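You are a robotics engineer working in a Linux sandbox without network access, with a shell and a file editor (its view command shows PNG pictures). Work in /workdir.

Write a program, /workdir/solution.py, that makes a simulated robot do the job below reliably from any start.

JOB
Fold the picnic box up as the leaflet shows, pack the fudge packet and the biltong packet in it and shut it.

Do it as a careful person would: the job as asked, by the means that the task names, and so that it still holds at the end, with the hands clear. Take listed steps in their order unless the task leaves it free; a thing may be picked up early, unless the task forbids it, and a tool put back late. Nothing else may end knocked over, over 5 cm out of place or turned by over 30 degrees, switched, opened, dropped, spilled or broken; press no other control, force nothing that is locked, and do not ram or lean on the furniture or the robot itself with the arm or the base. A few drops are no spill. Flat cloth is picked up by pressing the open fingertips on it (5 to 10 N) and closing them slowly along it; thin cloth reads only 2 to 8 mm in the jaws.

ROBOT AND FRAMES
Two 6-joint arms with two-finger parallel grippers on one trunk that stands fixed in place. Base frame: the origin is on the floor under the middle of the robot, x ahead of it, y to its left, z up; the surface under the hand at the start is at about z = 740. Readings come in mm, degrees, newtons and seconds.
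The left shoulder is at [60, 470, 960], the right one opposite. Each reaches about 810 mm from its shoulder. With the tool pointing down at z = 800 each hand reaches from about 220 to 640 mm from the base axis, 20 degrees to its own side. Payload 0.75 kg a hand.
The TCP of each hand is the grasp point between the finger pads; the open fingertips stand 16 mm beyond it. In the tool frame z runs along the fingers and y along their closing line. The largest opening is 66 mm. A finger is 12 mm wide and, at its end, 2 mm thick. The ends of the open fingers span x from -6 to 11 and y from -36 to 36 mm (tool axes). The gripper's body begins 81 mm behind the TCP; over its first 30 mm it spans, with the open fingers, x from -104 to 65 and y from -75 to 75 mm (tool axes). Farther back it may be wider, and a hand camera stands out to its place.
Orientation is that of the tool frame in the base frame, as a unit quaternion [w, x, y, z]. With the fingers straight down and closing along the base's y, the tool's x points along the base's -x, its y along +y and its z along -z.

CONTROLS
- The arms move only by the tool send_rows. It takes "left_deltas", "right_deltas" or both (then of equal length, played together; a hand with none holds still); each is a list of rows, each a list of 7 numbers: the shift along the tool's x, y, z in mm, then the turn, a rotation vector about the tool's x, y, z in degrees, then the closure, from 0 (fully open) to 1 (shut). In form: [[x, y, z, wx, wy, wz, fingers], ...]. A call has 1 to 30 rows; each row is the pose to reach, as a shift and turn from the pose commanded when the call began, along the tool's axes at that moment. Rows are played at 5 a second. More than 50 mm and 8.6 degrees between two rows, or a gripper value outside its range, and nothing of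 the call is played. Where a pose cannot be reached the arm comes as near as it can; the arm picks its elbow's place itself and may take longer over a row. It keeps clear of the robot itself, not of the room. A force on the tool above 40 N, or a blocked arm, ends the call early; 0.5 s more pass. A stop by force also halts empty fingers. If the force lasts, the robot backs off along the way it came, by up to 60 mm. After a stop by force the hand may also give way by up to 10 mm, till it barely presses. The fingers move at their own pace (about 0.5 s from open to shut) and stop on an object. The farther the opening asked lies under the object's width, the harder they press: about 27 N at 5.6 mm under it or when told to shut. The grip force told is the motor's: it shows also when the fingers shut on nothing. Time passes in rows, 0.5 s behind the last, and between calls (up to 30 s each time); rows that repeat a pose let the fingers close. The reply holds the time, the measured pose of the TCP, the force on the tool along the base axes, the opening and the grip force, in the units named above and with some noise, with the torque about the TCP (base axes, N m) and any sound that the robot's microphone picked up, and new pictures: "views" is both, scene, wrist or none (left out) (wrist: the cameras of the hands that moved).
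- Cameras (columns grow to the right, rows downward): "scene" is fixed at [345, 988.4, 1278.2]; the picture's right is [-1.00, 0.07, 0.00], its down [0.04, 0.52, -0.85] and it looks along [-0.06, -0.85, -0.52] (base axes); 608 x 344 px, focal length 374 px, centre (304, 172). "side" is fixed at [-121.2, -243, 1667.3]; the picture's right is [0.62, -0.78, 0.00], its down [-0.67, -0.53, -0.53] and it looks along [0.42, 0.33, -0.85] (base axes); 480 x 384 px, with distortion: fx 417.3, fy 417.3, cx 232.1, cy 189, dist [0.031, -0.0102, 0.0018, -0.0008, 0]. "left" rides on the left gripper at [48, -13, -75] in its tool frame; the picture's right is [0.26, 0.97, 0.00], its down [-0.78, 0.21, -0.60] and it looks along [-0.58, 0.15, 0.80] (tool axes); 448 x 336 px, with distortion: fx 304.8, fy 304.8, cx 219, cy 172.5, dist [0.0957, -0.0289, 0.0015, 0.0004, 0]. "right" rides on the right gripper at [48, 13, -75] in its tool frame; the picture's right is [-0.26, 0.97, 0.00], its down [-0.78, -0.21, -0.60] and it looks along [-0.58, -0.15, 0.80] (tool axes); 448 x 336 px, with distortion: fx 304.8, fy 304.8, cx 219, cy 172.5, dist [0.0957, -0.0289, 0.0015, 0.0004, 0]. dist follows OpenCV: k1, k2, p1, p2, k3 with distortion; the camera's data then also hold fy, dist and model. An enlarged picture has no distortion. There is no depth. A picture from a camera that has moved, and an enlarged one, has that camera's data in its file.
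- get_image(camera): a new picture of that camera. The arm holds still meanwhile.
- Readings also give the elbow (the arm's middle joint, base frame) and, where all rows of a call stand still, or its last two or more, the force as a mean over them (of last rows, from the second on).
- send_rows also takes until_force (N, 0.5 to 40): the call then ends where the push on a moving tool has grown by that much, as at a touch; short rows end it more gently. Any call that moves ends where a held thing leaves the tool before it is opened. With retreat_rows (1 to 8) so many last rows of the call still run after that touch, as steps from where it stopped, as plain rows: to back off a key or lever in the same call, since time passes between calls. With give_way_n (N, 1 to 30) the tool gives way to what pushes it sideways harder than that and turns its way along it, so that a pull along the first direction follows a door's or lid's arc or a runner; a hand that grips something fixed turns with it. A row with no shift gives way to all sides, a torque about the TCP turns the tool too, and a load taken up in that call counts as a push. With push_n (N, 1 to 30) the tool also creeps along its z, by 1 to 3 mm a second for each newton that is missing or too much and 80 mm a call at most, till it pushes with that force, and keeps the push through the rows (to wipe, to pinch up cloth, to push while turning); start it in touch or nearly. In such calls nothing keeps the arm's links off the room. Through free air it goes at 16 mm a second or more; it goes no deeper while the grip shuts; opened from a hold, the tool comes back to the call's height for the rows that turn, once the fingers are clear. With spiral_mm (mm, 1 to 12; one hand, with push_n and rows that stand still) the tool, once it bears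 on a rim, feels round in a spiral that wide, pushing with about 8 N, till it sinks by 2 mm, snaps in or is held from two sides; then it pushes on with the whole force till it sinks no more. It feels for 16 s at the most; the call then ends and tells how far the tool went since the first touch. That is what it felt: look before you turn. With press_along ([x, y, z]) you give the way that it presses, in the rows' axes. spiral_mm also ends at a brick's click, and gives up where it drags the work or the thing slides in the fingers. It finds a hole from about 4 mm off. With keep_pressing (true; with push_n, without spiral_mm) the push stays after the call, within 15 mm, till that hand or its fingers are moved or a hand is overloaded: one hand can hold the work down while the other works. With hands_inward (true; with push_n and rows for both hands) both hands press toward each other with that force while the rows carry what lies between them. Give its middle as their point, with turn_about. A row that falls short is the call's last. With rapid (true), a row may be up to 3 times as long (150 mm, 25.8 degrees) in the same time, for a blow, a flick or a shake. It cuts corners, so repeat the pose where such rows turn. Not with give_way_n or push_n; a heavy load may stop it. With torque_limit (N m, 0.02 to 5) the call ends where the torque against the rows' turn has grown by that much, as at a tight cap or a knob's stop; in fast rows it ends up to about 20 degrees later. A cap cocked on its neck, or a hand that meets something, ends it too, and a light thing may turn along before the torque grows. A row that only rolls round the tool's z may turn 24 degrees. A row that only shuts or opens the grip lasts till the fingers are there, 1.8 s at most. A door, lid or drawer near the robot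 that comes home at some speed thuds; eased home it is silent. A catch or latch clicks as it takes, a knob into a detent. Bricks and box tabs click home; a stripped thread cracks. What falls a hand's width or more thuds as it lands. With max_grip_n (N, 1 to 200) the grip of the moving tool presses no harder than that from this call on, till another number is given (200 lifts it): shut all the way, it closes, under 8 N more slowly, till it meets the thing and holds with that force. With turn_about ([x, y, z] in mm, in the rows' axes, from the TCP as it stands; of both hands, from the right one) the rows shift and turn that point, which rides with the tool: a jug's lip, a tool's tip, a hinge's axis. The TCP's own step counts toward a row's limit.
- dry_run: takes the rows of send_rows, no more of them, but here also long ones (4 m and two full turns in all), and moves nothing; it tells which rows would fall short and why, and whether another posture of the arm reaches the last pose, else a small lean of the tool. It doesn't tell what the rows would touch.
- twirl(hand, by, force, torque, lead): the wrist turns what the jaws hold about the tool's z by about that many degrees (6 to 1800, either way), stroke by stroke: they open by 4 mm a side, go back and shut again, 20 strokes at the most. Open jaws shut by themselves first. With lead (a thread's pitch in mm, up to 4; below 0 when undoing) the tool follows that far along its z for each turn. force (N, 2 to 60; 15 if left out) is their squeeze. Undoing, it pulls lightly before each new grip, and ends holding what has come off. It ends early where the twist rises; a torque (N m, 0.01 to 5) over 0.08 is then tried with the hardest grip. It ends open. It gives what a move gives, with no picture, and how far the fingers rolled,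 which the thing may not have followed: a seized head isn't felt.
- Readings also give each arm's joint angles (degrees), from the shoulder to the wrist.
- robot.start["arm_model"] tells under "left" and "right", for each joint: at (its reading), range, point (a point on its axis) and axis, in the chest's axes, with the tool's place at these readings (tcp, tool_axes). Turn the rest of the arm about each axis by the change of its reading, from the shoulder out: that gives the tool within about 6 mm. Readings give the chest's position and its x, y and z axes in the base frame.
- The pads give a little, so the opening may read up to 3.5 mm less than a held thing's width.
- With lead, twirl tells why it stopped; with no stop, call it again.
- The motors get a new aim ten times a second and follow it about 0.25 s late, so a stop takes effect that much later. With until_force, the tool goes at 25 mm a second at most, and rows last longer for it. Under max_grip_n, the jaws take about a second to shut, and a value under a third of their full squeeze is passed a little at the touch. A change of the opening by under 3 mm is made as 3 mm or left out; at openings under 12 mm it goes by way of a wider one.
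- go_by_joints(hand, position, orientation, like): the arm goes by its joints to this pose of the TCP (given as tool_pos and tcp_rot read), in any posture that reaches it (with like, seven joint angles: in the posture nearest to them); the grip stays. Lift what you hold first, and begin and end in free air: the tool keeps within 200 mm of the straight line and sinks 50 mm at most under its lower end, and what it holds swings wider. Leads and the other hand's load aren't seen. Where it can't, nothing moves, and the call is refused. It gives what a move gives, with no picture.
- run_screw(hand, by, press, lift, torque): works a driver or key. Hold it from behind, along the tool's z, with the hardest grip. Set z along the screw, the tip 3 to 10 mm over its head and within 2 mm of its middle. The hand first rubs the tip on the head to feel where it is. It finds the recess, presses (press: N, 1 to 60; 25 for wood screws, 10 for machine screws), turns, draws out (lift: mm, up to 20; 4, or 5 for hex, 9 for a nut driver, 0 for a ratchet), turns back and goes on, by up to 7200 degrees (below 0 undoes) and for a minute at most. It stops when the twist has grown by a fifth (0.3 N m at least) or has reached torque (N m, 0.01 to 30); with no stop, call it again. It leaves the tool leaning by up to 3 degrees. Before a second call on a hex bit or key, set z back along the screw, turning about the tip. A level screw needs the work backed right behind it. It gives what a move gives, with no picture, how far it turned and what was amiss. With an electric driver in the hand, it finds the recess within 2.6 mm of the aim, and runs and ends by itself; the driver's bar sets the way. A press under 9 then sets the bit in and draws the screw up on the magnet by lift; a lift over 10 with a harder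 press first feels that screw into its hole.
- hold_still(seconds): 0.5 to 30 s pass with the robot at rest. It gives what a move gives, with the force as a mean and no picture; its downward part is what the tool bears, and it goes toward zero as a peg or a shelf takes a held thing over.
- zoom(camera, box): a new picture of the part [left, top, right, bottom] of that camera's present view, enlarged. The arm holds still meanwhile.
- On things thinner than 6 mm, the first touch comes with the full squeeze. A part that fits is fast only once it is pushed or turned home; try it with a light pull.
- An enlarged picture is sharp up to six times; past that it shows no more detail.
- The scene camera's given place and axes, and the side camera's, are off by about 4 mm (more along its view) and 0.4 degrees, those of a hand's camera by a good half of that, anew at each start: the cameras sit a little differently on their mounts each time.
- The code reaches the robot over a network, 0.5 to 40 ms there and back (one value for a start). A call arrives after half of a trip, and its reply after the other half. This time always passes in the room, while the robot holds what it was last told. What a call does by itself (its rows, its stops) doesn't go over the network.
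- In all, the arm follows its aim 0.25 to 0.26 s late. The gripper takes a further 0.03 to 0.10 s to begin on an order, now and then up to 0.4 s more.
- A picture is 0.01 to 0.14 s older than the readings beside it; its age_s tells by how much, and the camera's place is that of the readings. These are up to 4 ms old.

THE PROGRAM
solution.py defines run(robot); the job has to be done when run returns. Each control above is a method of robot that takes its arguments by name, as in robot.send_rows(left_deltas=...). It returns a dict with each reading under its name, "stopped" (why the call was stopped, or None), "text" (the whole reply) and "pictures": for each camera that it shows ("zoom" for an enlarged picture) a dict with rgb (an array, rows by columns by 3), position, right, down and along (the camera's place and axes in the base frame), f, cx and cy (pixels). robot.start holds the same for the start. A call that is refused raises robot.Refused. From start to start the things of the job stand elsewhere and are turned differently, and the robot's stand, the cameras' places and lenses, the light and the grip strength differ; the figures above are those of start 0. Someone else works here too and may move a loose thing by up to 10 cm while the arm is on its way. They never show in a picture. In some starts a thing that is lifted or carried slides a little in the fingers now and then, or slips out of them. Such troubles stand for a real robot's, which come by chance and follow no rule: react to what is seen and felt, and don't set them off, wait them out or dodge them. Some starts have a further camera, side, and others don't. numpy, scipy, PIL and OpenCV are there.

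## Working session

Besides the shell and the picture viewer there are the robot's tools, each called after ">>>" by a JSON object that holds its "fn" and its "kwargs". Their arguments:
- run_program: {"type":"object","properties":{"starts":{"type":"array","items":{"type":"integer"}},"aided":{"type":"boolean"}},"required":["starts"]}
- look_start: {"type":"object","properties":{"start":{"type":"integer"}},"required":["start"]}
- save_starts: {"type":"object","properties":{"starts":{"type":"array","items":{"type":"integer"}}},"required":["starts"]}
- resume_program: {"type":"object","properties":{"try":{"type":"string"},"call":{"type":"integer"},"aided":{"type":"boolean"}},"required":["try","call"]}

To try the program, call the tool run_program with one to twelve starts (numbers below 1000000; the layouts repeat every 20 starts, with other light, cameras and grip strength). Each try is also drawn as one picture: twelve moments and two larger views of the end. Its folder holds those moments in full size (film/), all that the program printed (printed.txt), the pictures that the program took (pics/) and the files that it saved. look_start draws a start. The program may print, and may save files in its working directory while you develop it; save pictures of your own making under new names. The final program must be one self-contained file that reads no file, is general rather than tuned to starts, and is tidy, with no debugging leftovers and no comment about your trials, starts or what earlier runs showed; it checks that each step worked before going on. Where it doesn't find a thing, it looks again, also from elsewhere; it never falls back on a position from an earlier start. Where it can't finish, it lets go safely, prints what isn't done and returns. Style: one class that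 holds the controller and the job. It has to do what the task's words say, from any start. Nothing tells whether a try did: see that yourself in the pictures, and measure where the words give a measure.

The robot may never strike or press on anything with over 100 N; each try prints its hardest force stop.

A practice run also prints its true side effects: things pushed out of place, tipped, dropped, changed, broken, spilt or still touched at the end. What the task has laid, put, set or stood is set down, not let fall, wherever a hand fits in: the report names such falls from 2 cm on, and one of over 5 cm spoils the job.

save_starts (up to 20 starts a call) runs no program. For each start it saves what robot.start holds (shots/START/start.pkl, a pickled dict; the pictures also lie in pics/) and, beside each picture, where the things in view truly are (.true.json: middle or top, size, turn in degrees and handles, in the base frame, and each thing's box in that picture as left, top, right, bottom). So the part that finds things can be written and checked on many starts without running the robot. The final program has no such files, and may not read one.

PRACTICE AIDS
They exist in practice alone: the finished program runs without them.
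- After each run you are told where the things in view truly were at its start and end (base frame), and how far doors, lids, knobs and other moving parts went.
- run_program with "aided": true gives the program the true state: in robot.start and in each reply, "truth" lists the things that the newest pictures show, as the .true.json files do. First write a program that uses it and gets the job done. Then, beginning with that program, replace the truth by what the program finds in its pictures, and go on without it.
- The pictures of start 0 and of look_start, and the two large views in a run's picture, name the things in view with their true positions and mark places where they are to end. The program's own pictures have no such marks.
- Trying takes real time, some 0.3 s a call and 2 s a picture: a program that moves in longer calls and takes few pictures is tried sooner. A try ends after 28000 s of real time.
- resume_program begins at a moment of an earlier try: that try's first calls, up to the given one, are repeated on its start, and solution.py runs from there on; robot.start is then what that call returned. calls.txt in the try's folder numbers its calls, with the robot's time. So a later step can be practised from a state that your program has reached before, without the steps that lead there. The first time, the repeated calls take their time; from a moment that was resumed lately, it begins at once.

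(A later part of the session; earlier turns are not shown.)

```bash
cd /workdir; cat dev/lib.py; echo ------; cat dev/e41.py; echo ------; cat dev/tail.py dev/mk dev/loc dev/rs dev/show dev/states.py
```

```text
import numpy as np, pickle, math
from scipy.spatial.transform import Rotation as Rot
np.set_printoptions(precision=1,suppress=True,linewidth=200)
H=('left','right')
def q2R(q): return Rot.from_quat([q[1],q[2],q[3],q[0]]).as_matrix()
def R2q(R):
    q=Rot.from_matrix(R).as_quat(); return [float(q[3]),float(q[0]),float(q[1]),float(q[2])]
def rv(v): return Rot.from_rotvec(np.radians(np.asarray(v,float))).as_matrix()
def lg(R): return np.degrees(Rot.from_matrix(R).as_rotvec())
def Rx(a): return rv([a,0,0])
def Ry(a): return rv([0,a,0])
def Rz(a): return rv([0,0,a])
DOWN=np.diag([-1.,1,-1])
def A(*a): return np.array(a,float)
class Ctl:
    def __init__(s,robot):
        s.robot=robot; s.r=robot.start; s.log=[]; RS=globals().get('RESUME'); s.RS=RS; s.two=None
        if RS and 'left_tool_pos' not in s.r: s.r=RS['r']
        s.cams=RS['cams'] if RS else {n:dict(p,shape=p['rgb'].shape) for n,p in robot.start['pictures'].items()}
        s.cmd={h:s.meas(h) for h in H}
        s.g={h:float(np.clip(1-s.r[h+'_finger_gap']/66,0,1)) for h in H}
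        for h in H:
            if s.r[h+'_grasp_force']>5: s.g[h]=1.0
        s.truth={}; s.call0=0
        if RS:
            s.cmd={h:(np.array(p),np.array(R)) for h,(p,R) in RS['cmd'].items()}; s.truth=RS['truth']; s.g=RS['g'] or s.g; s.call0=RS['call']
        s.note(robot.start); s.log[0].update(call0=s.call0,cams=s.cams)
        if RS: s.log[0].update(s.r,cmd=dict(s.cmd),two=RS['two'],g=dict(s.g),truth=[dict(t,name=k) for k,t in s.truth.items()])
    def note(s,r):
        if 'left_tool_pos' in r: s.r=r
        for t in r.get('truth',[]) or []: s.truth[t['name'].replace('picnic box ','')]=dict(t,t=r.get('time'))
        s.log.append(dict(r,wall=__import__("time").time()))
        return r
    def save(s): pickle.dump(s.log,open('log.pkl','wb'))
    def meas(s,h): return np.array(s.r[h+'_tool_pos'],float),q2R(s.r[h+'_tcp_rot'])
    def force(s,h): return np.array(s.r[h+'_force'],float)
    def play(s,paths,**kw):
        n=max(len(p) for p in paths.values())
        paths={h:list(p)+[p[-1]]*(n-len(p)) for h,p in paths.items()}
        views=kw.pop('views',None); fine={h:[] for h in paths}
        for i in range(n):
            prev={h:(p[i-1][:2] if i else s.cmd[h]) for h,p in paths.items()}
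            m=max(max(1,math.ceil(np.linalg.norm(p[i][0]-prev[h][0])/47),math.ceil(np.linalg.norm(lg(prev[h][1].T@p[i][1]))/8.2)) for h,p in paths.items())
            for h,p in paths.items():
                (p0,R0),(p1,R1,g)=prev[h],p[i]; fine[h]+=[(p0+(p1-p0)*j/m,R0@rv(lg(R0.T@R1)*j/m),g) for j in range(1,m+1)]
        paths=fine; n=len(next(iter(fine.values())))
        for k in range(0,n,30):
            args={}
            for h,p in paths.items():
                p0,R0=s.cmd[h]
                args[h+'_deltas']=[[float(x) for x in (*(R0.T@(q-p0)),*lg(R0.T@R),g)] for q,R,g in p[k:k+30]]
            if views and k+30>=n: args['views']=views
            r=s.note(s.robot.send_rows(**args,**kw))
            for h,p in paths.items():
                q,R,g=p[k:k+30][-1]; s.cmd[h]=(q,R); s.g[h]=g
            s.log[-1].update(cmd=dict(s.cmd),hands=list(paths),g=dict(s.g),two=s.two.state() if s.two else None)
            if r['stopped']:
                print('STOPPED',r['stopped'][:90]); import re
                rest={h:paths[h][k+int((re.findall(r'row (\d+)',r['stopped']) or [1])[0])-1:] if h in paths else [(*s.cmd[h],s.g[h])] for h in H}
                for h in H: s.cmd[h]=s.meas(h)
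                if 'left the tool' in r['stopped']: return s.play(rest,**kw)
                break
        return r
    def line(s,h,wps,mm=30,deg=6,hold=0):
        p0,R0=s.cmd[h]; g=s.g[h]; out=[]
        for w in wps:
            p,R,g1=(list(w)+[None,None])[:3]
            p=p0 if p is None else np.asarray(p,float); R=R0 if R is None else R
            g1=g if g1 is None else g1
            d=lg(R0.T@R)
            n=max(1,math.ceil(np.linalg.norm(p-p0)/mm),math.ceil(np.linalg.norm(d)/deg))
            out+=[(p0+(p-p0)*i/n,R0@rv(d*i/n),g1) for i in range(1,n+1)]
            p0,R0,g=p,R,g1
        return out+[out[-1]]*hold
    def go(s,h,p=None,R=None,g=None,mm=30,deg=6,hold=0,**kw):
        return s.play({h:s.line(h,[(p,R,g)],mm,deg,hold)},**kw)
    def both(s,l,r,mm=30,deg=6,hold=0,**kw):
        return s.play({'left':s.line('left',[l],mm,deg,hold),'right':s.line('right',[r],mm,deg,hold)},**kw)
    def st(s,h,tag=''):
        p,R=s.meas(h); c,C=s.cmd[h]
        print(f"{tag} t={s.r['time']:.1f} {h} p={p} cmd-p={c-p} rot={lg(C@R.T)} F={s.force(h)} gap={s.r[h+'_finger_gap']} gf={s.r[h+'_grasp_force']}")
    def pic(s,cam):
        r=s.note(s.robot.get_image(camera=cam)); return r['pictures'][cam]
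    def zoom(s,cam,box):
        r=s.note(s.robot.zoom(camera=cam,box=[float(b) for b in box])); return r['pictures']['zoom']
    def zoom_at(s,cam,P,width):
        c=s.cams[cam] if cam in('scene','side') else s.pic(cam)
        d=np.asarray(P,float)-c['position']; z=d@c['along']
        u=c['cx']+c['f']*(d@c['right'])/z; v=c['cy']+c['f']*(d@c['down'])/z
        hh,ww=(c['shape'] if 'shape' in c else c['rgb'].shape)[:2]; w=width/2*c['f']/z; h=w*hh/ww
        return s.zoom(cam,[max(0,u-w),max(0,v-h),min(ww,u+w),min(hh,v+h)])
    def angles(s):
        return {k:t['now'] for k,t in s.truth.items() if 'now' in t and t['t']==s.log[-1].get('time')}
------
CAMAX={'left':A(-.58,.15,.8),'right':A(-.58,-.15,.8)}; CAMP={'left':A(48,-13,-75),'right':A(48,13,-75)}
def views(B,Q):
    V=[((A(320,330,1090),Ry(28)@DOWN),(A(320,-230,1090),Ry(28)@DOWN)),
       ((A(360,170,1070),Rx(-30)@Rz(90)@DOWN),(A(360,-200,1070),Rx(30)@Rz(-90)@DOWN)),
       ((A(360,430,1050),Rx(-5)@Rz(-90)@DOWN),(A(330,-70,1050),Ry(20)@Rx(15)@DOWN))]
    def aim(h,u,v,d,R):
        return (B+Q@A(u,v,0)-R@(CAMAX[h]*d+CAMP[h]),R)
    for l,r in (((0,280,290,Rx(-10)@Rz(90)@DOWN),(0,-190,290,Rx(35)@Rz(-90)@DOWN)),
                ((20,250,290,Rx(-30)@Ry(15)@DOWN),(20,-110,290,Rx(35)@Ry(15)@DOWN)),
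                ((0,130,290,Rx(-5)@Rz(-90)@DOWN),(0,-50,290,Rx(10)@Rz(90)@DOWN))):
        V.append((aim('left',*l),aim('right',*r)))
    return V
def main(c,robot):
    import time,re
    b=c.truth['picnic box']; B=A(*b['centre']); B[2]=740; T=Two(c,{h:[0]*9 for h in H}); c.log[0]['ff']=[]
    print(time.time())
    for l,r in views(B,Rz(b['yaw'])):
        P={}
        for a,(p,R) in zip((T.L,T.R),(l,r)):
            p=A(np.clip(p[0],290,380),p[1],p[2])
            try: P[a.h[0].upper()]=a.joint(p,R,0)
            except ValueError as e: print(e)
        if P:
            T.run(**P,hold=1,views='wrist')
            for a in (T.L,T.R): c.log[0]['ff'].append((a.h,a.q.copy(),a.dir.copy(),a.qm()))
    print(time.time(),c.r['time'])
    T.run(L=T.L.joint(A(330,200,900),DOWN,0),R=T.R.joint(A(330,-350,950),DOWN,0))
    rng=np.random.default_rng(int(B[0]*B[1])); p0,R0=c.cmd['left']; out=[]
    for k in range(22):
        R=Rx(rng.choice([0,-rng.uniform(0,40)]))@Ry(rng.choice([0,rng.uniform(-20,15)]))@Rz(rng.choice([-90,90,0,rng.uniform(-130,130)]))@DOWN; g=float(rng.choice([0,1])); z=rng.choice([757,757,rng.uniform(757,860)]); y=rng.uniform(100,300)
        xs=np.linspace(330,168,28); rows=[[float(v) for v in (*(R0.T@(A(*P)-p0)),*lg(R0.T@R),g)] for P in [(330,y,900),(330,y,z)]+[(x,y,z) for x in xs]]
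        try: r=robot.dry_run(left_deltas=rows)
        except robot.Refused as e: print(e); continue
        t=r.get('left hand would fall short',''); m=re.search(r'\(row (\d+): (.*?); short by ([\d.]+)',t)
        if m and int(m[1])>2: out.append((R,g,y,z,xs[int(m[1])-3],float(m[3]),m[2]))
        else: print(t[:200])
    c.log[0]['keep']=out
------
def run(robot):
    import traceback, contextlib
    c=Ctl(robot)
    with open('out.txt','w') as f, contextlib.redirect_stdout(f):
        try: main(c,robot)
        except Exception: traceback.print_exc(file=f)
        finally: c.save()
#!/bin/bash
cd /workdir; cat dev/lib.py dev/kin.py dev/vis.py "$@" dev/tail.py > solution.py; python3 -m py_compile solution.py; date
#!/usr/bin/env python3
# loc 'Sim args' files... : run main() on the local replica
import sys,time,traceback; sys.path.insert(0,'/workdir/dev')
from sim import *
exec(open("/workdir/dev/states.py").read())
for f in ('lib','kin','vis','arm'): exec(open(f'/workdir/dev/{f}.py').read())
t0=time.time(); rb=eval(f'Sim({sys.argv[1]})'); c=Ctl(rb); LOCAL=True; VIEW=dict(az=100,el=20)
for k in range(20): CALS[k]={h:[0]*9 for h in H}
Ctl.zoom_at=lambda s,cam,P,w:(s.note(rb.get_image('x')),rb.snap(str(len(s.log)-1),at=P,width=w,**VIEW))
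for f in sys.argv[2:]: exec(open(f).read())
try: main(c,rb)
except Exception: traceback.print_exc(limit=-3)
finally:
    print(f'{time.time()-t0:.1f}s real, {rb.d.time:.0f}s sim, peak {rb.peak:.0f}',{'|'.join(k):float(v) for k,v in rb.hits.items() if any(w in k[0]+k[1] for w in ('rail','mount','cam','wrist','fore','upper','shelf','leaflet')) or ('finger' in k[0] and 'finger' in k[1] and k[0][0]!=k[1][0]) or ('packet' in k[0]+k[1] and 'table' not in k)}); print('near',getattr(rb,'near',0)); rb.save()
#!/usr/bin/env python3
# rs RUN CALL files... : build solution.py for a resume from that call
import sys,pickle,subprocess
run,call=sys.argv[1],int(sys.argv[2])
L=pickle.load(open(f'/workdir/runs/{run}/log.pkl','rb'))
off=L[0].get('call0',0); i=call-off
k=max(j for j in range(i+1) if 'cmd' in L[j])
truth={}
for r in L[:i+1]:
    for t in r.get('truth',[]) or []: truth[t['name'].replace('picnic box ','')]=dict(t,t=r.get('time'))
cams={n:{k:(v.tolist() if hasattr(v,'tolist') else v) for k,v in p.items() if k!='rgb'}|{'shape':p['rgb'].shape if 'rgb' in p else p['shape']} for n,p in L[0]['cams'].items()} if 'cams' in L[0] else {n:{k:(v.tolist() if hasattr(v,'tolist') else v) for k,v in p.items() if k!='rgb'}|{'shape':p['rgb'].shape} for n,p in L[0]['pictures'].items()}
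st={'call':call,'cmd':{h:[x.tolist() for x in v] for h,v in L[k]['cmd'].items()},'two':L[k].get('two'),'g':L[k].get('g'),'truth':truth,'cams':cams,
    'r':{a:b for a,b in L[k].items() if a not in('pictures','truth','cmd','text','two','cams','arm_model')}}
open('/workdir/dev/_st.py','w').write('RESUME='+repr(st).replace('array(','np.array(')+'\n')
subprocess.run(['/workdir/dev/mk','dev/_st.py',*sys.argv[3:]])
#!/bin/bash
# show [cols] [scale] [first] : output and montage of the newest run
cd /workdir; rm -f dev/m.png; D=$(ls -d runs/* | tail -1); cat $D/out.txt; F=$(ls $D/pics/*.png | grep -v /000_ | tail -n +${3:-1}); [ -n "$F" ] && python3 dev/mont.py dev/m.png ${1:-3} ${2:-0.7} $F; date
EARS={'right side':86,'left side':86,'right back ear':95,'left back ear':95,'right front ear':95,'left front ear':95}
S1={'right side':86,'right back ear':-11,'right front ear':-11}
E79=dict(EARS,**{'right side':78,'left side':79})
E82=dict(EARS,**{'right side':84,'left side':84,'right front ear':80,'left front ear':80})
def FS0(side,ear,wt,iw=0): return dict(EARS,**{'right side':side,'left side':side,'right front ear':ear,'left front ear':ear,'wall top':wt,'inner wall':iw})
def FS1(side,ear): return dict(ang=FS0(side,ear,0),rest={'right side':side-3.2,'left side':side-3.2,'right front ear':ear-3,'left front ear':ear-3})
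def FS1(side,ear,sc=78.5): return dict(ang=FS0(side,ear,0),rest={'right side':sc,'left side':sc,'right front ear':ear-7,'left front ear':ear-7})

def TRAY(packed=True,**rest):
    a={'right side':91.3,'left side':91.3,'right back ear':102,'left back ear':96,'right front ear':90,'left front ear':90,'front wall':90,'wall top':90,'inner wall':90}
    r={'right side':90,'left side':90,'right back ear':95,'left back ear':90,'front wall':50,'wall top':48,'inner wall':55}
    for k,v in rest.items(): a[k.replace('_',' ')]=v; r[k.replace('_',' ')]=max(v-7,0)
    return dict(ang=a,rest=r,locked=True,packed=packed,mu_f=.9,mu_c=.9,grip=22)

def TRAY2(**k):
    d=TRAY(**k); d['ang']['lid']=30; d['rest']['lid']=16; return d
```

```bash
cd /workdir; cat dev/sim.py; cat dev/geo.py | head -50; python3 dev/lay.py
```

```text
# local replica of robot + box, for design only
import mujoco, numpy as np, math, cv2, json, os
_G={}
for _f in ('lib','kin','vis'): exec(open(f'/workdir/dev/{_f}.py').read(),_G)
A,rv,lg,Rx,Ry,Rz,DOWN,R2q,fk,ik,SH,SG,PAN,TH,LIM,H=[_G[k] for k in 'A rv lg Rx Ry Rz DOWN R2q fk ik SH SG PAN TH LIM H'.split()]
KP=A(60,265,227,60,45,10.4); FR=A(.3,.68,.3,.1,.2,.3)*math.pi/180*KP; DAMP=A(7,24,20,6.8,6.3,1.2); ARM=A(.1,.395,.383,.14,.02,.05)
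CREASE={'right side':176,'left side':176,'right back ear':48,'left back ear':48,'right front ear':48,'left front ear':48,'front wall':176,'wall top':168,'inner wall':167,
        'back wall':173,'lid':164,'right lid wing':160,'left lid wing':160,'lid flap':155}
def s3(v,k=1e-3): return ' '.join(f'{x*k:.6g}' for x in np.ravel(v))
def layout(start):
    T={}
    for c in ('scene','side','left','right'):
        f=f'/workdir/shots/{start}/pics/000_{c}.true.json'
        if os.path.exists(f):
            d=json.load(open(f))
            for t in (d if isinstance(d,list) else d['things']): T[t['name']]=t
    return T
class Refused(Exception): pass
class Sim:
    Refused=Refused
    def __init__(s,start=12,box=None,k=.0019,share=.45,mu_f=1.,mu_t=.35,mu_c=.5,ang=None,err=None,seed=0,pk=.08,dt=.002,rest=None,bonus=.15,grip=27,locked=False,packed=False):
        T=layout(start); s.rng=np.random.default_rng(seed); s.share=share; s.bonus=bonus; s.err=err or {h:np.zeros(9) for h in H}
        b=T['picnic box']; bx,by,yaw=box or (*b['centre'][:2],b['yaw'])
        lx=next((t['centre'][0] for n,t in T.items() if 'leaflet' in n),674); s.lx=lx
        meshes=[]; act=[]; eq=[]; W=[]
        def finger(sg):
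            P=[(x,y*sg,z) for z,x0,x1,y1 in ((16,-2.5,7.5,2),(6,-5.5,10.5,4),(-39,-18,23,18),(-75,-20,25,28)) for x in (x0,x1) for y in (0,y1)]
            return P
        for sg in (1,-1): meshes.append(f'<mesh name="f{sg}" vertex="{s3(finger(sg))}"/>')
        for h in H:
            ax=('0 0 1','0 1 0','0 1 0','0 0 1','0 1 0','0 0 1'); pos=(SH[h]+s.err[h][6:9],(0,0,0),(60,0,300),(0,0,200),(0,0,100),(0,0,70))
            x=''; c=2 if h=='left' else 4; col=f'contype="{c}" conaffinity="{7-c}" rgba=".25 .25 .3 1"'
            geo=('',f'<geom name="{h} upper" type="capsule" fromto="0 0 0 0 0 .3" size=".035" {col}/>',f'<geom name="{h} fore" type="capsule" fromto="0 0 0 0 0 .2" size=".032" {col}/>',
                 f'<geom name="{h} fore2" type="box" pos="0 0 .06" size=".022 .04 .055" {col}/>',f'<geom name="{h} wrist" type="box" pos="0 0 .03" size=".03 .035 .04" {col}/>','')
            for i in range(6):
                x+=f'<body name="{h}{i}" pos="{s3(pos[i])}" gravcomp="1"><inertial pos="0 0 .05" mass="{(.8,.8,.35,.35,.15,.5)[i]}" diaginertia=".002 .002 .001"/><joint name="{h}{i}" axis="{ax[i]}" damping="{DAMP[i]}" armature="{ARM[i]}" frictionloss="{FR[i]}" solreffriction=".005 1" solimpfriction=".99 .999 .001"/>'+geo[i]
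                act.append(f'<position joint="{h}{i}" kp="{KP[i]}"/>')
            x+=f'<body name="{h}" pos="0 0 .13" gravcomp="1"><geom name="{h} rail" type="box" pos="{s3((2.5,0,-96))}" size="{s3((25,75,15))}" mass=".01" {col}/><geom name="{h} mount" type="box" pos="{s3((-62,0,-128))}" size="{s3((42,24,24))}" mass=".01" {col}/><geom name="{h} cam" type="box" pos="{s3((52,-13 if h=="left" else 13,-84))}" size="{s3((13,10,13))}" mass=".01" {col}/>'
            for sg in (1,-1):
                x+=f'<body name="{h}f{sg}" gravcomp="1"><joint name="{h}f{sg}" type="slide" axis="0 {sg} 0" armature=".25" damping="40"/><geom name="{h} finger{sg}" type="mesh" mesh="f{sg}" mass=".05" priority="2" friction="{mu_f} .005 .0001" {col.replace(".25 .25 .3",".35 .35 .5" if sg>0 else ".5 .3 .3")}/></body>'
            act.append(f'<position joint="{h}f1" kp="19200" forcerange="-54 54"/>'); eq.append(f'<joint joint1="{h}f1" joint2="{h}f-1" solref=".004 1" solimp=".99 .999 .001"/>')
            W.append(x+'</body>'*7)
        def panel(n,o0):
            par,p,a,poly=PAN[n]; o=A(*p,0); poly=np.array(poly,float)
            if n=='inner wall': poly=poly[[0,9,10,11]]
            if n=='base': poly[:2,1]=-83
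            V=[(u-o[0],v-o[1],z) for u,v in poly for z in (-TH/2,TH/2)]; meshes.append(f'<mesh name="{n}" vertex="{s3(V)}"/>')
            col='.8 .6 .35' if n in('base','lid','wall top') else '.85 .5 .3' if 'ear' in n or 'wing' in n else '.75 .65 .3' if 'side' in n or 'flap' in n or 'inner' in n else '.7 .55 .4'
            g=f'<geom name="{n}" type="mesh" mesh="{n}" density="180" friction="{mu_c} .005 .0001" rgba="{col} 1"/>'
            def extra(nm,P):
                meshes.append(f'<mesh name="{nm}" vertex="{s3([(u-o[0],v-o[1],z) for u,v in P for z in (-TH/2,TH/2)])}"/>')
                return f'<geom name="{nm}" type="mesh" mesh="{nm}" density="180" friction="{mu_c} .005 .0001" rgba="{col} 1"/>'
            rect=lambda a,b,c,d:[(a,c),(b,c),(b,d),(a,d)]
            if n=='inner wall':
                for j in (1,5): g+=extra(f'tab{j}',np.array(PAN[n][3],float)[j:j+4])
            if n=='base':
                for j,r in enumerate(((-86.5,86.5,-91.5,-87.5),(-86.5,-67,-87.5,-83),(-29,29,-87.5,-83),(67,86.5,-87.5,-83))): g+=extra(f'base{j}',rect(*r))
            kids=''.join(panel(m,o) for m in PAN if PAN[m][0]==n)
            if par is None: return f'<body name="base" pos="{s3((bx,by,741.4))}" quat="{s3(R2q(Rz(yaw)),1)}"><freejoint name="base"/>{g}{kids}</body>'
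            kk=k*CREASE[n]/176*180/math.pi
            return f'<body name="{n}" pos="{s3(o-o0)}"><joint name="{n}" axis="{a[0]} {a[1]} 0" stiffness="{kk*5.5}" damping="{kk*.03}" armature="4e-5" range="-3 3.002" solreflimit=".005 1"/>{g}{kids}</body>'
        W.append(panel('base',A(0,0,0)))
        for n,col in (('fudge packet','.9 .8 .1'),('biltong packet','.7 .1 .1')):
            t=T.get(n) or {'centre':[300 if 'fudge' in n else 420,-300,751],'yaw':0,'size':[110,45,22] if 'fudge' in n else [120,50,22]}
            if packed: t=dict(t,centre=A(bx,by,754)+Rz(yaw)@A(-32 if 'fudge' in n else 30,3,0),yaw=yaw+90)
            W.append(f'<body name="{n}" pos="{s3(t["centre"])}" quat="{s3(R2q(Rz(t["yaw"])),1)}"><freejoint name="{n}"/><geom name="{n}" type="box" size="{s3(t["size"],5e-4)}" mass="{.125 if "fudge" in n else .07}" friction=".5 .005 .0001" rgba="{col} 1"/></body>')
        meshes.append('<mesh name="l1" vertex="%s"/><mesh name="l2" vertex="%s"/>'%(s3([(x,y,z) for x,z in((-96,0),(96,0),(-5,265)) for y in(-210,210)]),s3([(x,y,z) for x,z in((-96,0),(96,0),(5,265),(-96,3)) for y in(-210,210)])))
        xml=f'''<mujoco><compiler angle="radian"/><option timestep="{dt}" integrator="implicitfast" cone="elliptic" impratio="10"><flag multiccd="enable"/></option>
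<default><geom solref=".005 1" solimp=".97 .995 .001" condim="3" contype="1" conaffinity="7"/></default><asset>{"".join(meshes)}</asset><worldbody>
<geom name="table" type="plane" pos=".5 0 .74" size=".4 .8 .02" priority="1" friction="{mu_t} .005 .0001" rgba=".4 .6 .45 1"/>
<geom name="shelf" type="box" pos="0 0 .8115" size=".158 .6 .0215" rgba=".15 .15 .15 1" group="3"/>
<geom name="leaflet1" type="mesh" mesh="l1" pos="{s3((lx,330,740))}" rgba=".9 .9 .85 1" group="3"/><geom name="leaflet2" type="mesh" mesh="l2" pos="{s3((lx,-126,740))}" rgba=".9 .9 .85 1" group="3"/>
{"".join(W)}</worldbody><equality>{"".join(eq)}{"".join(f'<joint name="lock{i}" joint1="{n}" polycoef="1.5708 0 0 0 0" active="false"/>' for i,n in enumerate(("front wall","wall top","inner wall")))}</equality><actuator>{"".join(act)}</actuator></mujoco>'''
        s.m=m=mujoco.MjModel.from_xml_string(xml); s.d=d=mujoco.MjData(m)
        s.qa={h:[m.joint(f'{h}{i}').qposadr[0] for i in range(6)] for h in H}; s.fa={h:[m.joint(f'{h}f{g}').qposadr[0] for g in (1,-1)] for h in H}
        s.names=list(CREASE); s.ca=np.array([m.joint(n).qposadr[0] for n in s.names]); s.acc=np.zeros(14); s.cmd={}; s.gcmd={h:0. for h in H}; s.gnow=dict(s.gcmd); s.grip=grip; s.maxgrip={h:grip for h in H}
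        for i,h in enumerate(H):
            s.cmd[h]=(A(455,334,1013) if h=='left' else A(338,-99,974),DOWN); q=np.radians(ik(h,*s.cmd[h])); d.qpos[s.qa[h]]=q+np.radians(s.err[h][:6]); d.ctrl[7*i:7*i+6]=d.qpos[s.qa[h]]; d.qpos[s.fa[h]]=.033; d.ctrl[7*i+6]=.033
        for n,a in (ang or {}).items():
            j=s.names.index(n); d.qpos[s.ca[j]]=m.qpos_spring[s.ca[j]]=math.radians(a); s.acc[j]=abs(a)
        for n,a in (rest or {}).items():
            j=s.names.index(n); m.qpos_spring[s.ca[j]]=math.radians(a); s.acc[j]=abs(a)
        s.cj=np.array([m.joint(n).id for n in s.names]); s.k0=m.jnt_stiffness[s.cj].copy(); s.ref=np.degrees(m.qpos_spring[s.ca]); s.qf=np.degrees(d.qpos[s.ca])-np.clip(np.degrees(d.qpos[s.ca])-s.ref,-7,7)*-1/5.5; s.locked=False; s.hits={}; s.film=[]; s.amax=np.zeros(14); s.peak=0; s.calls=0; s.cams={}; s.watch=None
        if locked: d.eq_active[2:5]=1
        s.advance(.3); s.start=s.reply(); s.start['pictures']={}
    def qread(s,h): return np.degrees(s.d.qpos[s.qa[h]])-s.err[h][:6]
    def wrench(s,h):
        i=H.index(h); J=fk(h,s.qread(h),True)[2].copy(); J[:3]/=1000
        return -np.linalg.lstsq(J.T,s.d.actuator_force[7*i:7*i+6]-DAMP*s.d.qvel[[s.m.joint(f'{h}{j}').dofadr[0] for j in range(6)]],rcond=1e-4)[0]
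    def advance(s,T):
        m,d=s.m,s.d
        for _ in range(round(T/.02)):
            for i,h in enumerate(H):
                s.gnow[h]+=np.clip(s.gcmd[h]-s.gnow[h],-.04,.04); d.ctrl[7*i+6]=.033*(1-s.gnow[h])-(.0028 if s.gnow[h]>.999 else 0)*0
                m.actuator_forcerange[7*i+6]=(-2*s.maxgrip[h],54)
            if _ or d.time>0: mujoco.mj_step(m,d,round(.02/m.opt.timestep))
            a=np.degrees(d.qpos[s.ca]); r=s.ref; b=np.abs(a); t=np.maximum(0,b-14)*s.share; t=np.clip(np.sign(a)*np.maximum(t,np.abs(r)*(r*a>0)+(np.maximum(0,b-14)*(s.share+s.bonus)-np.abs(r))*.02/4),-28.6,95)
            r=np.where((a>0)&(t>np.maximum(r,0)),t,np.where((a<0)&(t<np.minimum(r,0)),t,r)); r=np.where(r>0,np.minimum(r,np.maximum(a+31,0)),r)
            s.ref=r; s.amax=np.maximum(s.amax,a); s.acc=np.maximum(s.acc,np.abs(a)); kk=1/5.5+4.5/5.5*np.exp(-np.maximum(0,s.acc-15)/12); s.qf=np.clip(s.qf,a-7/5.5,a+7/5.5); m.jnt_stiffness[s.cj]=s.k0*(kk+1); m.qpos_spring[s.ca]=np.radians((kk*r+s.qf)/(kk+1))
            if 0 and not s.locked and abs(a[6]+a[7]+a[8]-270)<2.5 and abs(a[6]-90)<3 and abs(a[7]-90)<20: s.locked=True; d.eq_active[2:5]=1
            if round(d.time/.02)%5==0 and d.time>0: s.contacts()
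    def contacts(s):
        m,d=s.m,s.d; f=np.zeros(6); tot={}
        for i in range(d.ncon):
            a,b=sorted(m.geom(g).name for g in d.contact.geom[i])
            mujoco.mj_contactForce(m,d,i,f); tot[a,b]=tot.get((a,b),0)+f[0]
        for k,v in tot.items():
            if v>.05: s.hits[k]=max(s.hits.get(k,0),round(v,1))
        s.now=tot
        if not hasattr(s,'pairs'):
            nm=[m.geom(i).name for i in range(m.ngeom)]; Lg=[i for i,n in enumerate(nm) if n.startswith('left ') and n not in CREASE]; Rg=[i for i,n in enumerate(nm) if n.startswith('right ') and n not in CREASE]
            fx=[i for i,n in enumerate(nm) if n in('shelf','leaflet1','leaflet2')]; card=[i for i,n in enumerate(nm) if n in CREASE or n in('base','table')]
            s.pairs=np.array([(a,b) for a in Lg for b in Rg]+[(a,b) for a in Lg+Rg for b in fx]+[(a,b) for a in Lg+Rg for b in card if 'finger' not in nm[a]]); s.near={}; s.nm=nm; s.tag=''
        a,b=s.pairs.T; rb=np.where(m.geom_rbound>0,m.geom_rbound,9)
        for a,b in s.pairs[np.linalg.norm(d.geom_xpos[a]-d.geom_xpos[b],axis=1)<rb[a]+rb[b]+.012]:
            x=mujoco.mj_geomDistance(m,d,a,b,.012,None)*1000; k=s.nm[a]+'|'+s.nm[b]
            if x<11.9 and x!=0 and x<s.near.get(k,(99,))[0]: s.near[k]=(round(x),s.calls)
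    def ang(s): return dict(zip(s.names,np.degrees(s.d.qpos[s.ca]).round(1).tolist()))
    def rests(s): return dict(zip(s.names,s.ref.round(1).tolist()))
    def truth(s):
        d=s.d; out=[]
        for n in ('base','fudge packet','biltong packet'):
            R=d.body(n).xmat.reshape(3,3)
            out.append({'name':'picnic box' if n=='base' else n,'centre':(d.body(n).xpos*1000).round(1).tolist(),'yaw':round(math.degrees(math.atan2(R[1,0],R[0,0])),1),'tilt':round(math.degrees(math.acos(min(1,R[2,2])))),'R':R.copy()})
        for n,a in s.ang().items(): out.append({'name':'picnic box '+n,'now':a,'pivot':(d.body(n).xpos*1000).round(1).tolist()})
        return out
    def reply(s,stopped=None):
        r={'time':round(s.d.time,2),'stopped':stopped,'text':'','pictures':{},'truth':s.truth()}; s.calls+=1
        for i,h in enumerate(H):
            q=s.qread(h); p,R=fk(h,q); w=s.wrench(h)
            r.update({h+'_tool_pos':p.round(1).tolist(),h+'_tcp_rot':R2q(R),h+'_force':w[:3].round(1).tolist(),h+'_ft_torque':w[3:].round(2).tolist(),
                      h+'_finger_gap':round(max(0,s.d.qpos[s.fa[h]].sum()*1000),1),h+'_grasp_force':round(max(0,-s.d.actuator_force[7*i+6]/2),1)})
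        return r
    def hold_still(s,seconds): s.advance(seconds); return s.reply()
    def get_image(s,camera): s.calls+=1; return {'pictures':{camera:None},'truth':s.truth(),'time':round(s.d.time,2)}
    def zoom(s,camera,box): return s.get_image('zoom')
    def send_rows(s,left_deltas=None,right_deltas=None,views=None,max_grip_n=None):
        rows={h:np.array(r,float) for h,r in zip(H,(left_deltas,right_deltas)) if r is not None}; n=len(next(iter(rows.values()))); P={}
        if n>30: raise Refused('rows')
        for h,r in rows.items():
            if max_grip_n: s.maxgrip[h]=min(s.grip,max_grip_n)
            p0,R0=s.cmd[h]; P[h]=[(p0,R0,s.gcmd[h])]+[(p0+R0@x[:3],R0@rv(x[3:6]),x[6]) for x in r]
            for a,b in zip(P[h],P[h][1:]):
                if np.linalg.norm(a[0]-b[0])>50 or np.linalg.norm(lg(a[1].T@b[1]))>8.6 or not 0<=b[2]<=1: raise Refused(f'row too long {h} {b[0]-a[0]} {lg(a[1].T@b[1])}')
        stop=None
        for k in range(n):
            for f in (.5,1):
                for h in P:
                    a,b=P[h][k],P[h][k+1]; s.cmd[h]=(a[0]+(b[0]-a[0])*f,a[1]@rv(lg(a[1].T@b[1])*f)); s.gcmd[h]=b[2]; q=ik(h,*s.cmd[h]); i=H.index(h)
                    if q is None: raise Refused('unreachable')
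                    old=np.degrees(s.d.ctrl[7*i:7*i+6])-s.err[h][:6]
                    alt=q*A(1,1,1,1,-1,1)+A(0,0,0,180,0,180); q,alt=[(x+180)%360-180 for x in (q,alt)]
                    if np.abs(alt-old).sum()<np.abs(q-old).sum(): q=alt
                    if np.abs(q-old).max()>40 or (q<LIM[:,0]-1).any() or (q>LIM[:,1]+1).any(): raise Refused(f'joint jump/limit {h} {q} {old}')
                    s.d.ctrl[7*i:7*i+6]=np.radians(q+s.err[h][:6])
                s.advance(.1)
                F=max(np.linalg.norm(s.wrench(h)[:3]) for h in H); s.peak=max(s.peak,F)
                if F>52: stop=f'force {F:.0f}'; break
            if s.watch: s.watch()
            if stop: break
        if stop:
            for h in P: s.cmd[h]=fk(h,s.qread(h)); i=H.index(h); s.d.ctrl[7*i:7*i+6]=s.d.qpos[s.qa[h]]
        s.advance(.5); return s.reply(stop)
    def render(s,at,az=200,el=30,width=400,size=(400,300),allg=False,tag=''):
        w,h=size; D=1.2; al=-(Rz(az)@A(math.cos(math.radians(el)),0,math.sin(math.radians(el)))); ri=np.cross(al,A(0,0,1)); ri/=np.linalg.norm(ri); dn=np.cross(al,ri)
        f=w*D/(width/1000); X,Y=np.meshgrid((np.arange(w)-w/2)/f,(np.arange(h)-h/2)/f); V=(al+X[...,None]*ri+Y[...,None]*dn).reshape(-1,3); V/=np.linalg.norm(V,axis=1)[:,None]
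        gid=np.zeros(w*h,np.int32); dist=np.zeros(w*h); N=np.zeros(w*h*3)
        mujoco.mj_multiRay(s.m,s.d,np.asarray(at)/1000-al*D,V.ravel(),np.array([1,1,1,allg,0,0],np.uint8),1,-1,gid,dist,N,w*h,10)
        N=N.reshape(-1,3); L=A(.3,.5,.8); img=s.m.geom_rgba[gid,:3]*(.62+.25*(N@L)+.25*np.abs(N@al))[:,None]; img[gid<0]=1
        img=(img.reshape(h,w,3).clip(0,1)*255).astype(np.uint8); g=gid.reshape(h,w); img[1:,1:][(g[1:,1:]!=g[:-1,1:])|(g[1:,1:]!=g[1:,:-1])]//=2
        cv2.putText(img,tag,(3,14),0,.45,(0,0,160),1,cv2.LINE_AA); return img
    def snap(s,tag='',at=None,**kw): s.film.append(s.render(s.d.body('base').xpos*1000+A(0,0,50) if at is None else at,tag=tag,**kw))
    def save(s,cols=4,f='/workdir/dev/m.png'):
        if not s.film: return
        F=s.film+[np.zeros_like(s.film[0])]*(-len(s.film)%cols)
        cv2.imwrite(f,np.vstack([np.hstack(F[i:i+cols]) for i in range(0,len(F),cols)])[...,::-1])
import pickle, json, glob, numpy as np, cv2, sys
sys.path.insert(0,'dev')
from lib import *
# average truth in box frame
acc={}
for s in range(20):
    th={}
    for f in glob.glob(f'shots/{s}/pics/*.true.json'):
        for t in json.load(open(f))['things']: th[t['name']]=t
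    B=A(*th['picnic box']['centre'])
    ds=[]
    for n,sg in (('picnic box lid',1),('picnic box lid flap',1),('picnic box inner wall',-1),('picnic box front wall',-1)):
        if n in th: ds.append(sg*(A(*th[n]['centre'])-B))
    d=np.sum(ds,0); yaw=np.degrees(np.arctan2(-d[0],d[1])); Q=Rz(yaw)
    if s==6: B6,Q6=B,Q; print(yaw)
    for n,t in th.items():
        if n.startswith('picnic box ') and 'leaflet' not in n:
            for k in ('centre','pivot','top'):
                if k in t: acc.setdefault((n,k),[]).append(Q.T@(A(*t[k])-B))
            if 'handles' in t: acc.setdefault((n,'h'),[]).append(Q.T@(A(*t['handles'][0])-B))
            if 'axis' in t: acc.setdefault((n,'axis'),[]).append(Q.T@(A(*t['axis'])))
for k in sorted(acc): print(k,np.mean(acc[k],0),len(acc[k]))
log=pickle.load(open('runs/003_start6/log.pkl','rb'))
zs=[r['pictures']['zoom'] for r in log if 'zoom' in r.get('pictures',{})][:11]
S=3
us=np.arange(-160,160,1/S); vs=np.arange(-220,380,1/S)
U,V=np.meshgrid(us,vs,indexing='ij')
P=B6+np.stack([U,V,0*U+2],-1)@Q6.T
out=np.zeros(U.shape+(3,),np.uint8); best=np.zeros(U.shape)
for i,c in enumerate(zs):
    d=P-c['position']; z=d@c['along']
    x=c['cx']+c['f']*(d@c['right'])/z; y=c['cy']+c['f']*(d@c['down'])/z
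    h,w=c['rgb'].shape[:2]
    m=np.minimum(np.minimum(x,w-x),np.minimum(y,h-y))*(1 if i else 0.01)
    im=cv2.remap(c['rgb'],(x-.5).astype('f'),(y-.5).astype('f'),cv2.INTER_CUBIC)
    sel=m>best; out[sel]=im[sel]; best[sel]=m[sel]
cv2.imwrite('dev/blank_raw.png',out[...,::-1])
for u in range(-160,160,20):
    cv2.putText(out,str(u),(0,(u+160)*S+4),0,0.4,(0,0,255))
    for v in range(-220,380,20): cv2.circle(out,((v+220)*S,(u+160)*S),1,(0,0,255),-1)
for v in range(-220,380,20): cv2.putText(out,str(v),((v+220)*S-10,12),0,0.4,(0,0,255))
cv2.imwrite('dev/blank.png',out[...,::-1])
0 [320.0, 197.0] -6.0  fudg [229.0, -144.0] -96.0 bilt [352.0, -195.0] 99.0 ['scene', 'right', 'left', 'side'] [('soap mould leaflet', [576.0, -126.0])] [455.2, 333.7, 1013.4] [338.1, -99.1, 973.6]
1 [281.0, 186.0] 19.0  fudg [292.0, -224.0] 102.0 bilt [397.0, -139.0] -61.0 ['scene', 'right', 'left', 'side'] [('soap mould leaflet', [576.0, -126.0])] [328.1, 131.5, 1040.2] [334.6, -112.5, 1039.6]
2 [382.0, 243.0] 18.0  fudg [344.0, -33.0] -106.0 bilt [508.0, -43.0] -108.0 ['scene', 'right', 'left', 'side'] [] [429.5, 310.2, 1046.0] [350.1, -34.3, 1005.6]
3 [364.0, 154.0] 9.0  fudg [314.0, -134.0] -92.0 bilt [428.0, -137.0] -129.0 ['scene', 'right', 'left', 'side'] [] [424.8, 290.7, 983.1] [340.6, -88.5, 1010.2]
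4 [372.0, 127.0] -5.0  fudg [306.0, -151.0] -95.0 bilt [425.0, -211.0] 67.0 ['scene', 'right', 'left', 'side'] [] [389.6, 148.9, 942.8] [318.0, -153.8, 1027.5]
5 [385.0, 211.0] -1.0  fudg [255.0, -66.0] -107.0 bilt [418.0, -70.0] 179.0 ['scene', 'right', 'left', 'side'] [] [386.8, 373.9, 1019.1] [349.4, -40.2, 1017.7]
6 [373.0, 155.0] -4.0  fudg [315.0, -164.0] -99.0 bilt [429.0, -187.0] 46.0 ['scene', 'right', 'left', 'side'] [] [412.1, 252.7, 971.4] [336.7, -104.7, 1024.4]
7 [311.0, 183.0] 21.0  fudg [271.0, -107.0] 130.0 bilt [422.0, -116.0] -23.0 ['scene', 'right', 'left', 'side'] [('soap mould leaflet', [626.0, -76.0])] [453.2, 347.1, 996.6] [340.0, -92.9, 992.5]
8 [259.0, 76.0] 12.0  fudg [234.0, -258.0] -68.0 bilt [379.0, -287.0] -66.0 ['scene', 'right', 'left', 'side'] [] [342.3, 87.2, 966.9] [351.5, -297.7, 1039.2]
9 [361.0, 187.0] 13.0  fudg [318.0, -131.0] -92.0 bilt [416.0, -178.0] -120.0 ['scene', 'right', 'left', 'side'] [] [404.7, 203.9, 969.3] [269.3, -103.4, 1057.3]
10 [367.0, 135.0] -14.0  fudg [364.0, -205.0] -103.0 bilt [491.0, -265.0] -20.0 ['scene', 'right', 'left', 'side'] [] [334.1, 115.0, 997.6] [325.9, -135.3, 986.0]
11 [354.0, 186.0] 4.0  fudg [262.0, -77.0] -112.0 bilt [377.0, -180.0] 68.0 ['scene', 'right', 'left', 'side'] [] [397.4, 259.2, 989.9] [274.1, -90.9, 1068.5]
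12 [375.0, 124.0] 8.0  fudg [304.0, -193.0] -94.0 bilt [424.0, -258.0] 177.0 ['scene', 'right', 'left', 'side'] [('soap mould leaflet', [676.0, -126.0])] [342.6, 81.9, 967.8] [418.5, -258.4, 1018.0]
13 [371.0, 88.0] -17.0  fudg [321.0, -250.0] -107.0 bilt [411.0, -328.0] 89.0 ['scene', 'right', 'left', 'side'] [] [338.1, 103.8, 1042.6] [361.5, -210.0, 1034.4]
14 [333.0, 95.0] 23.0  fudg [293.0, -279.0] -90.0 bilt [406.0, -270.0] 81.0 ['scene', 'right', 'left', 'side'] [('soap mould leaflet', [626.0, -226.0])] [337.0, 104.8, 990.6] [388.3, -291.8, 1011.7]
15 [336.0, 21.0] 0.0  fudg [317.0, -226.0] -157.0 bilt [338.0, -355.0] -135.0 ['scene', 'right', 'left', 'side'] [('soap mould leaflet', [626.0, -226.0])] [349.3, 49.7, 1016.6] [384.4, -308.3, 1006.4]
16 [378.0, 150.0] 30.0  fudg [401.0, -290.0] 172.0 bilt [443.0, -144.0] -18.0 ['scene', 'right', 'left', 'side'] [] [331.7, 121.3, 1002.6] [334.2, -112.6, 1014.0]
17 [400.0, 122.0] 0.0  fudg [361.0, -174.0] 73.0 bilt [479.0, -295.0] 145.0 ['scene', 'right', 'left', 'side'] [('soap mould leaflet', [726.0, -176.0])] [345.1, 71.7, 1021.1] [451.3, -295.1, 998.0]
18 [363.0, 75.0] 3.0  fudg [327.0, -161.0] 175.0 bilt [460.0, -203.0] 93.0 ['scene', 'right', 'left', 'side'] [('soap mould leaflet', [626.0, -126.0])] [334.8, 112.3, 1020.8] [368.9, -195.4, 1012.3]
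19 [365.0, 109.0] 34.0  fudg [371.0, -221.0] 112.0 bilt [483.0, -143.0] -59.0 ['scene', 'right', 'left', 'side'] [] [320.1, 150.7, 1013.5] [316.2, -157.9, 1070.9]
```

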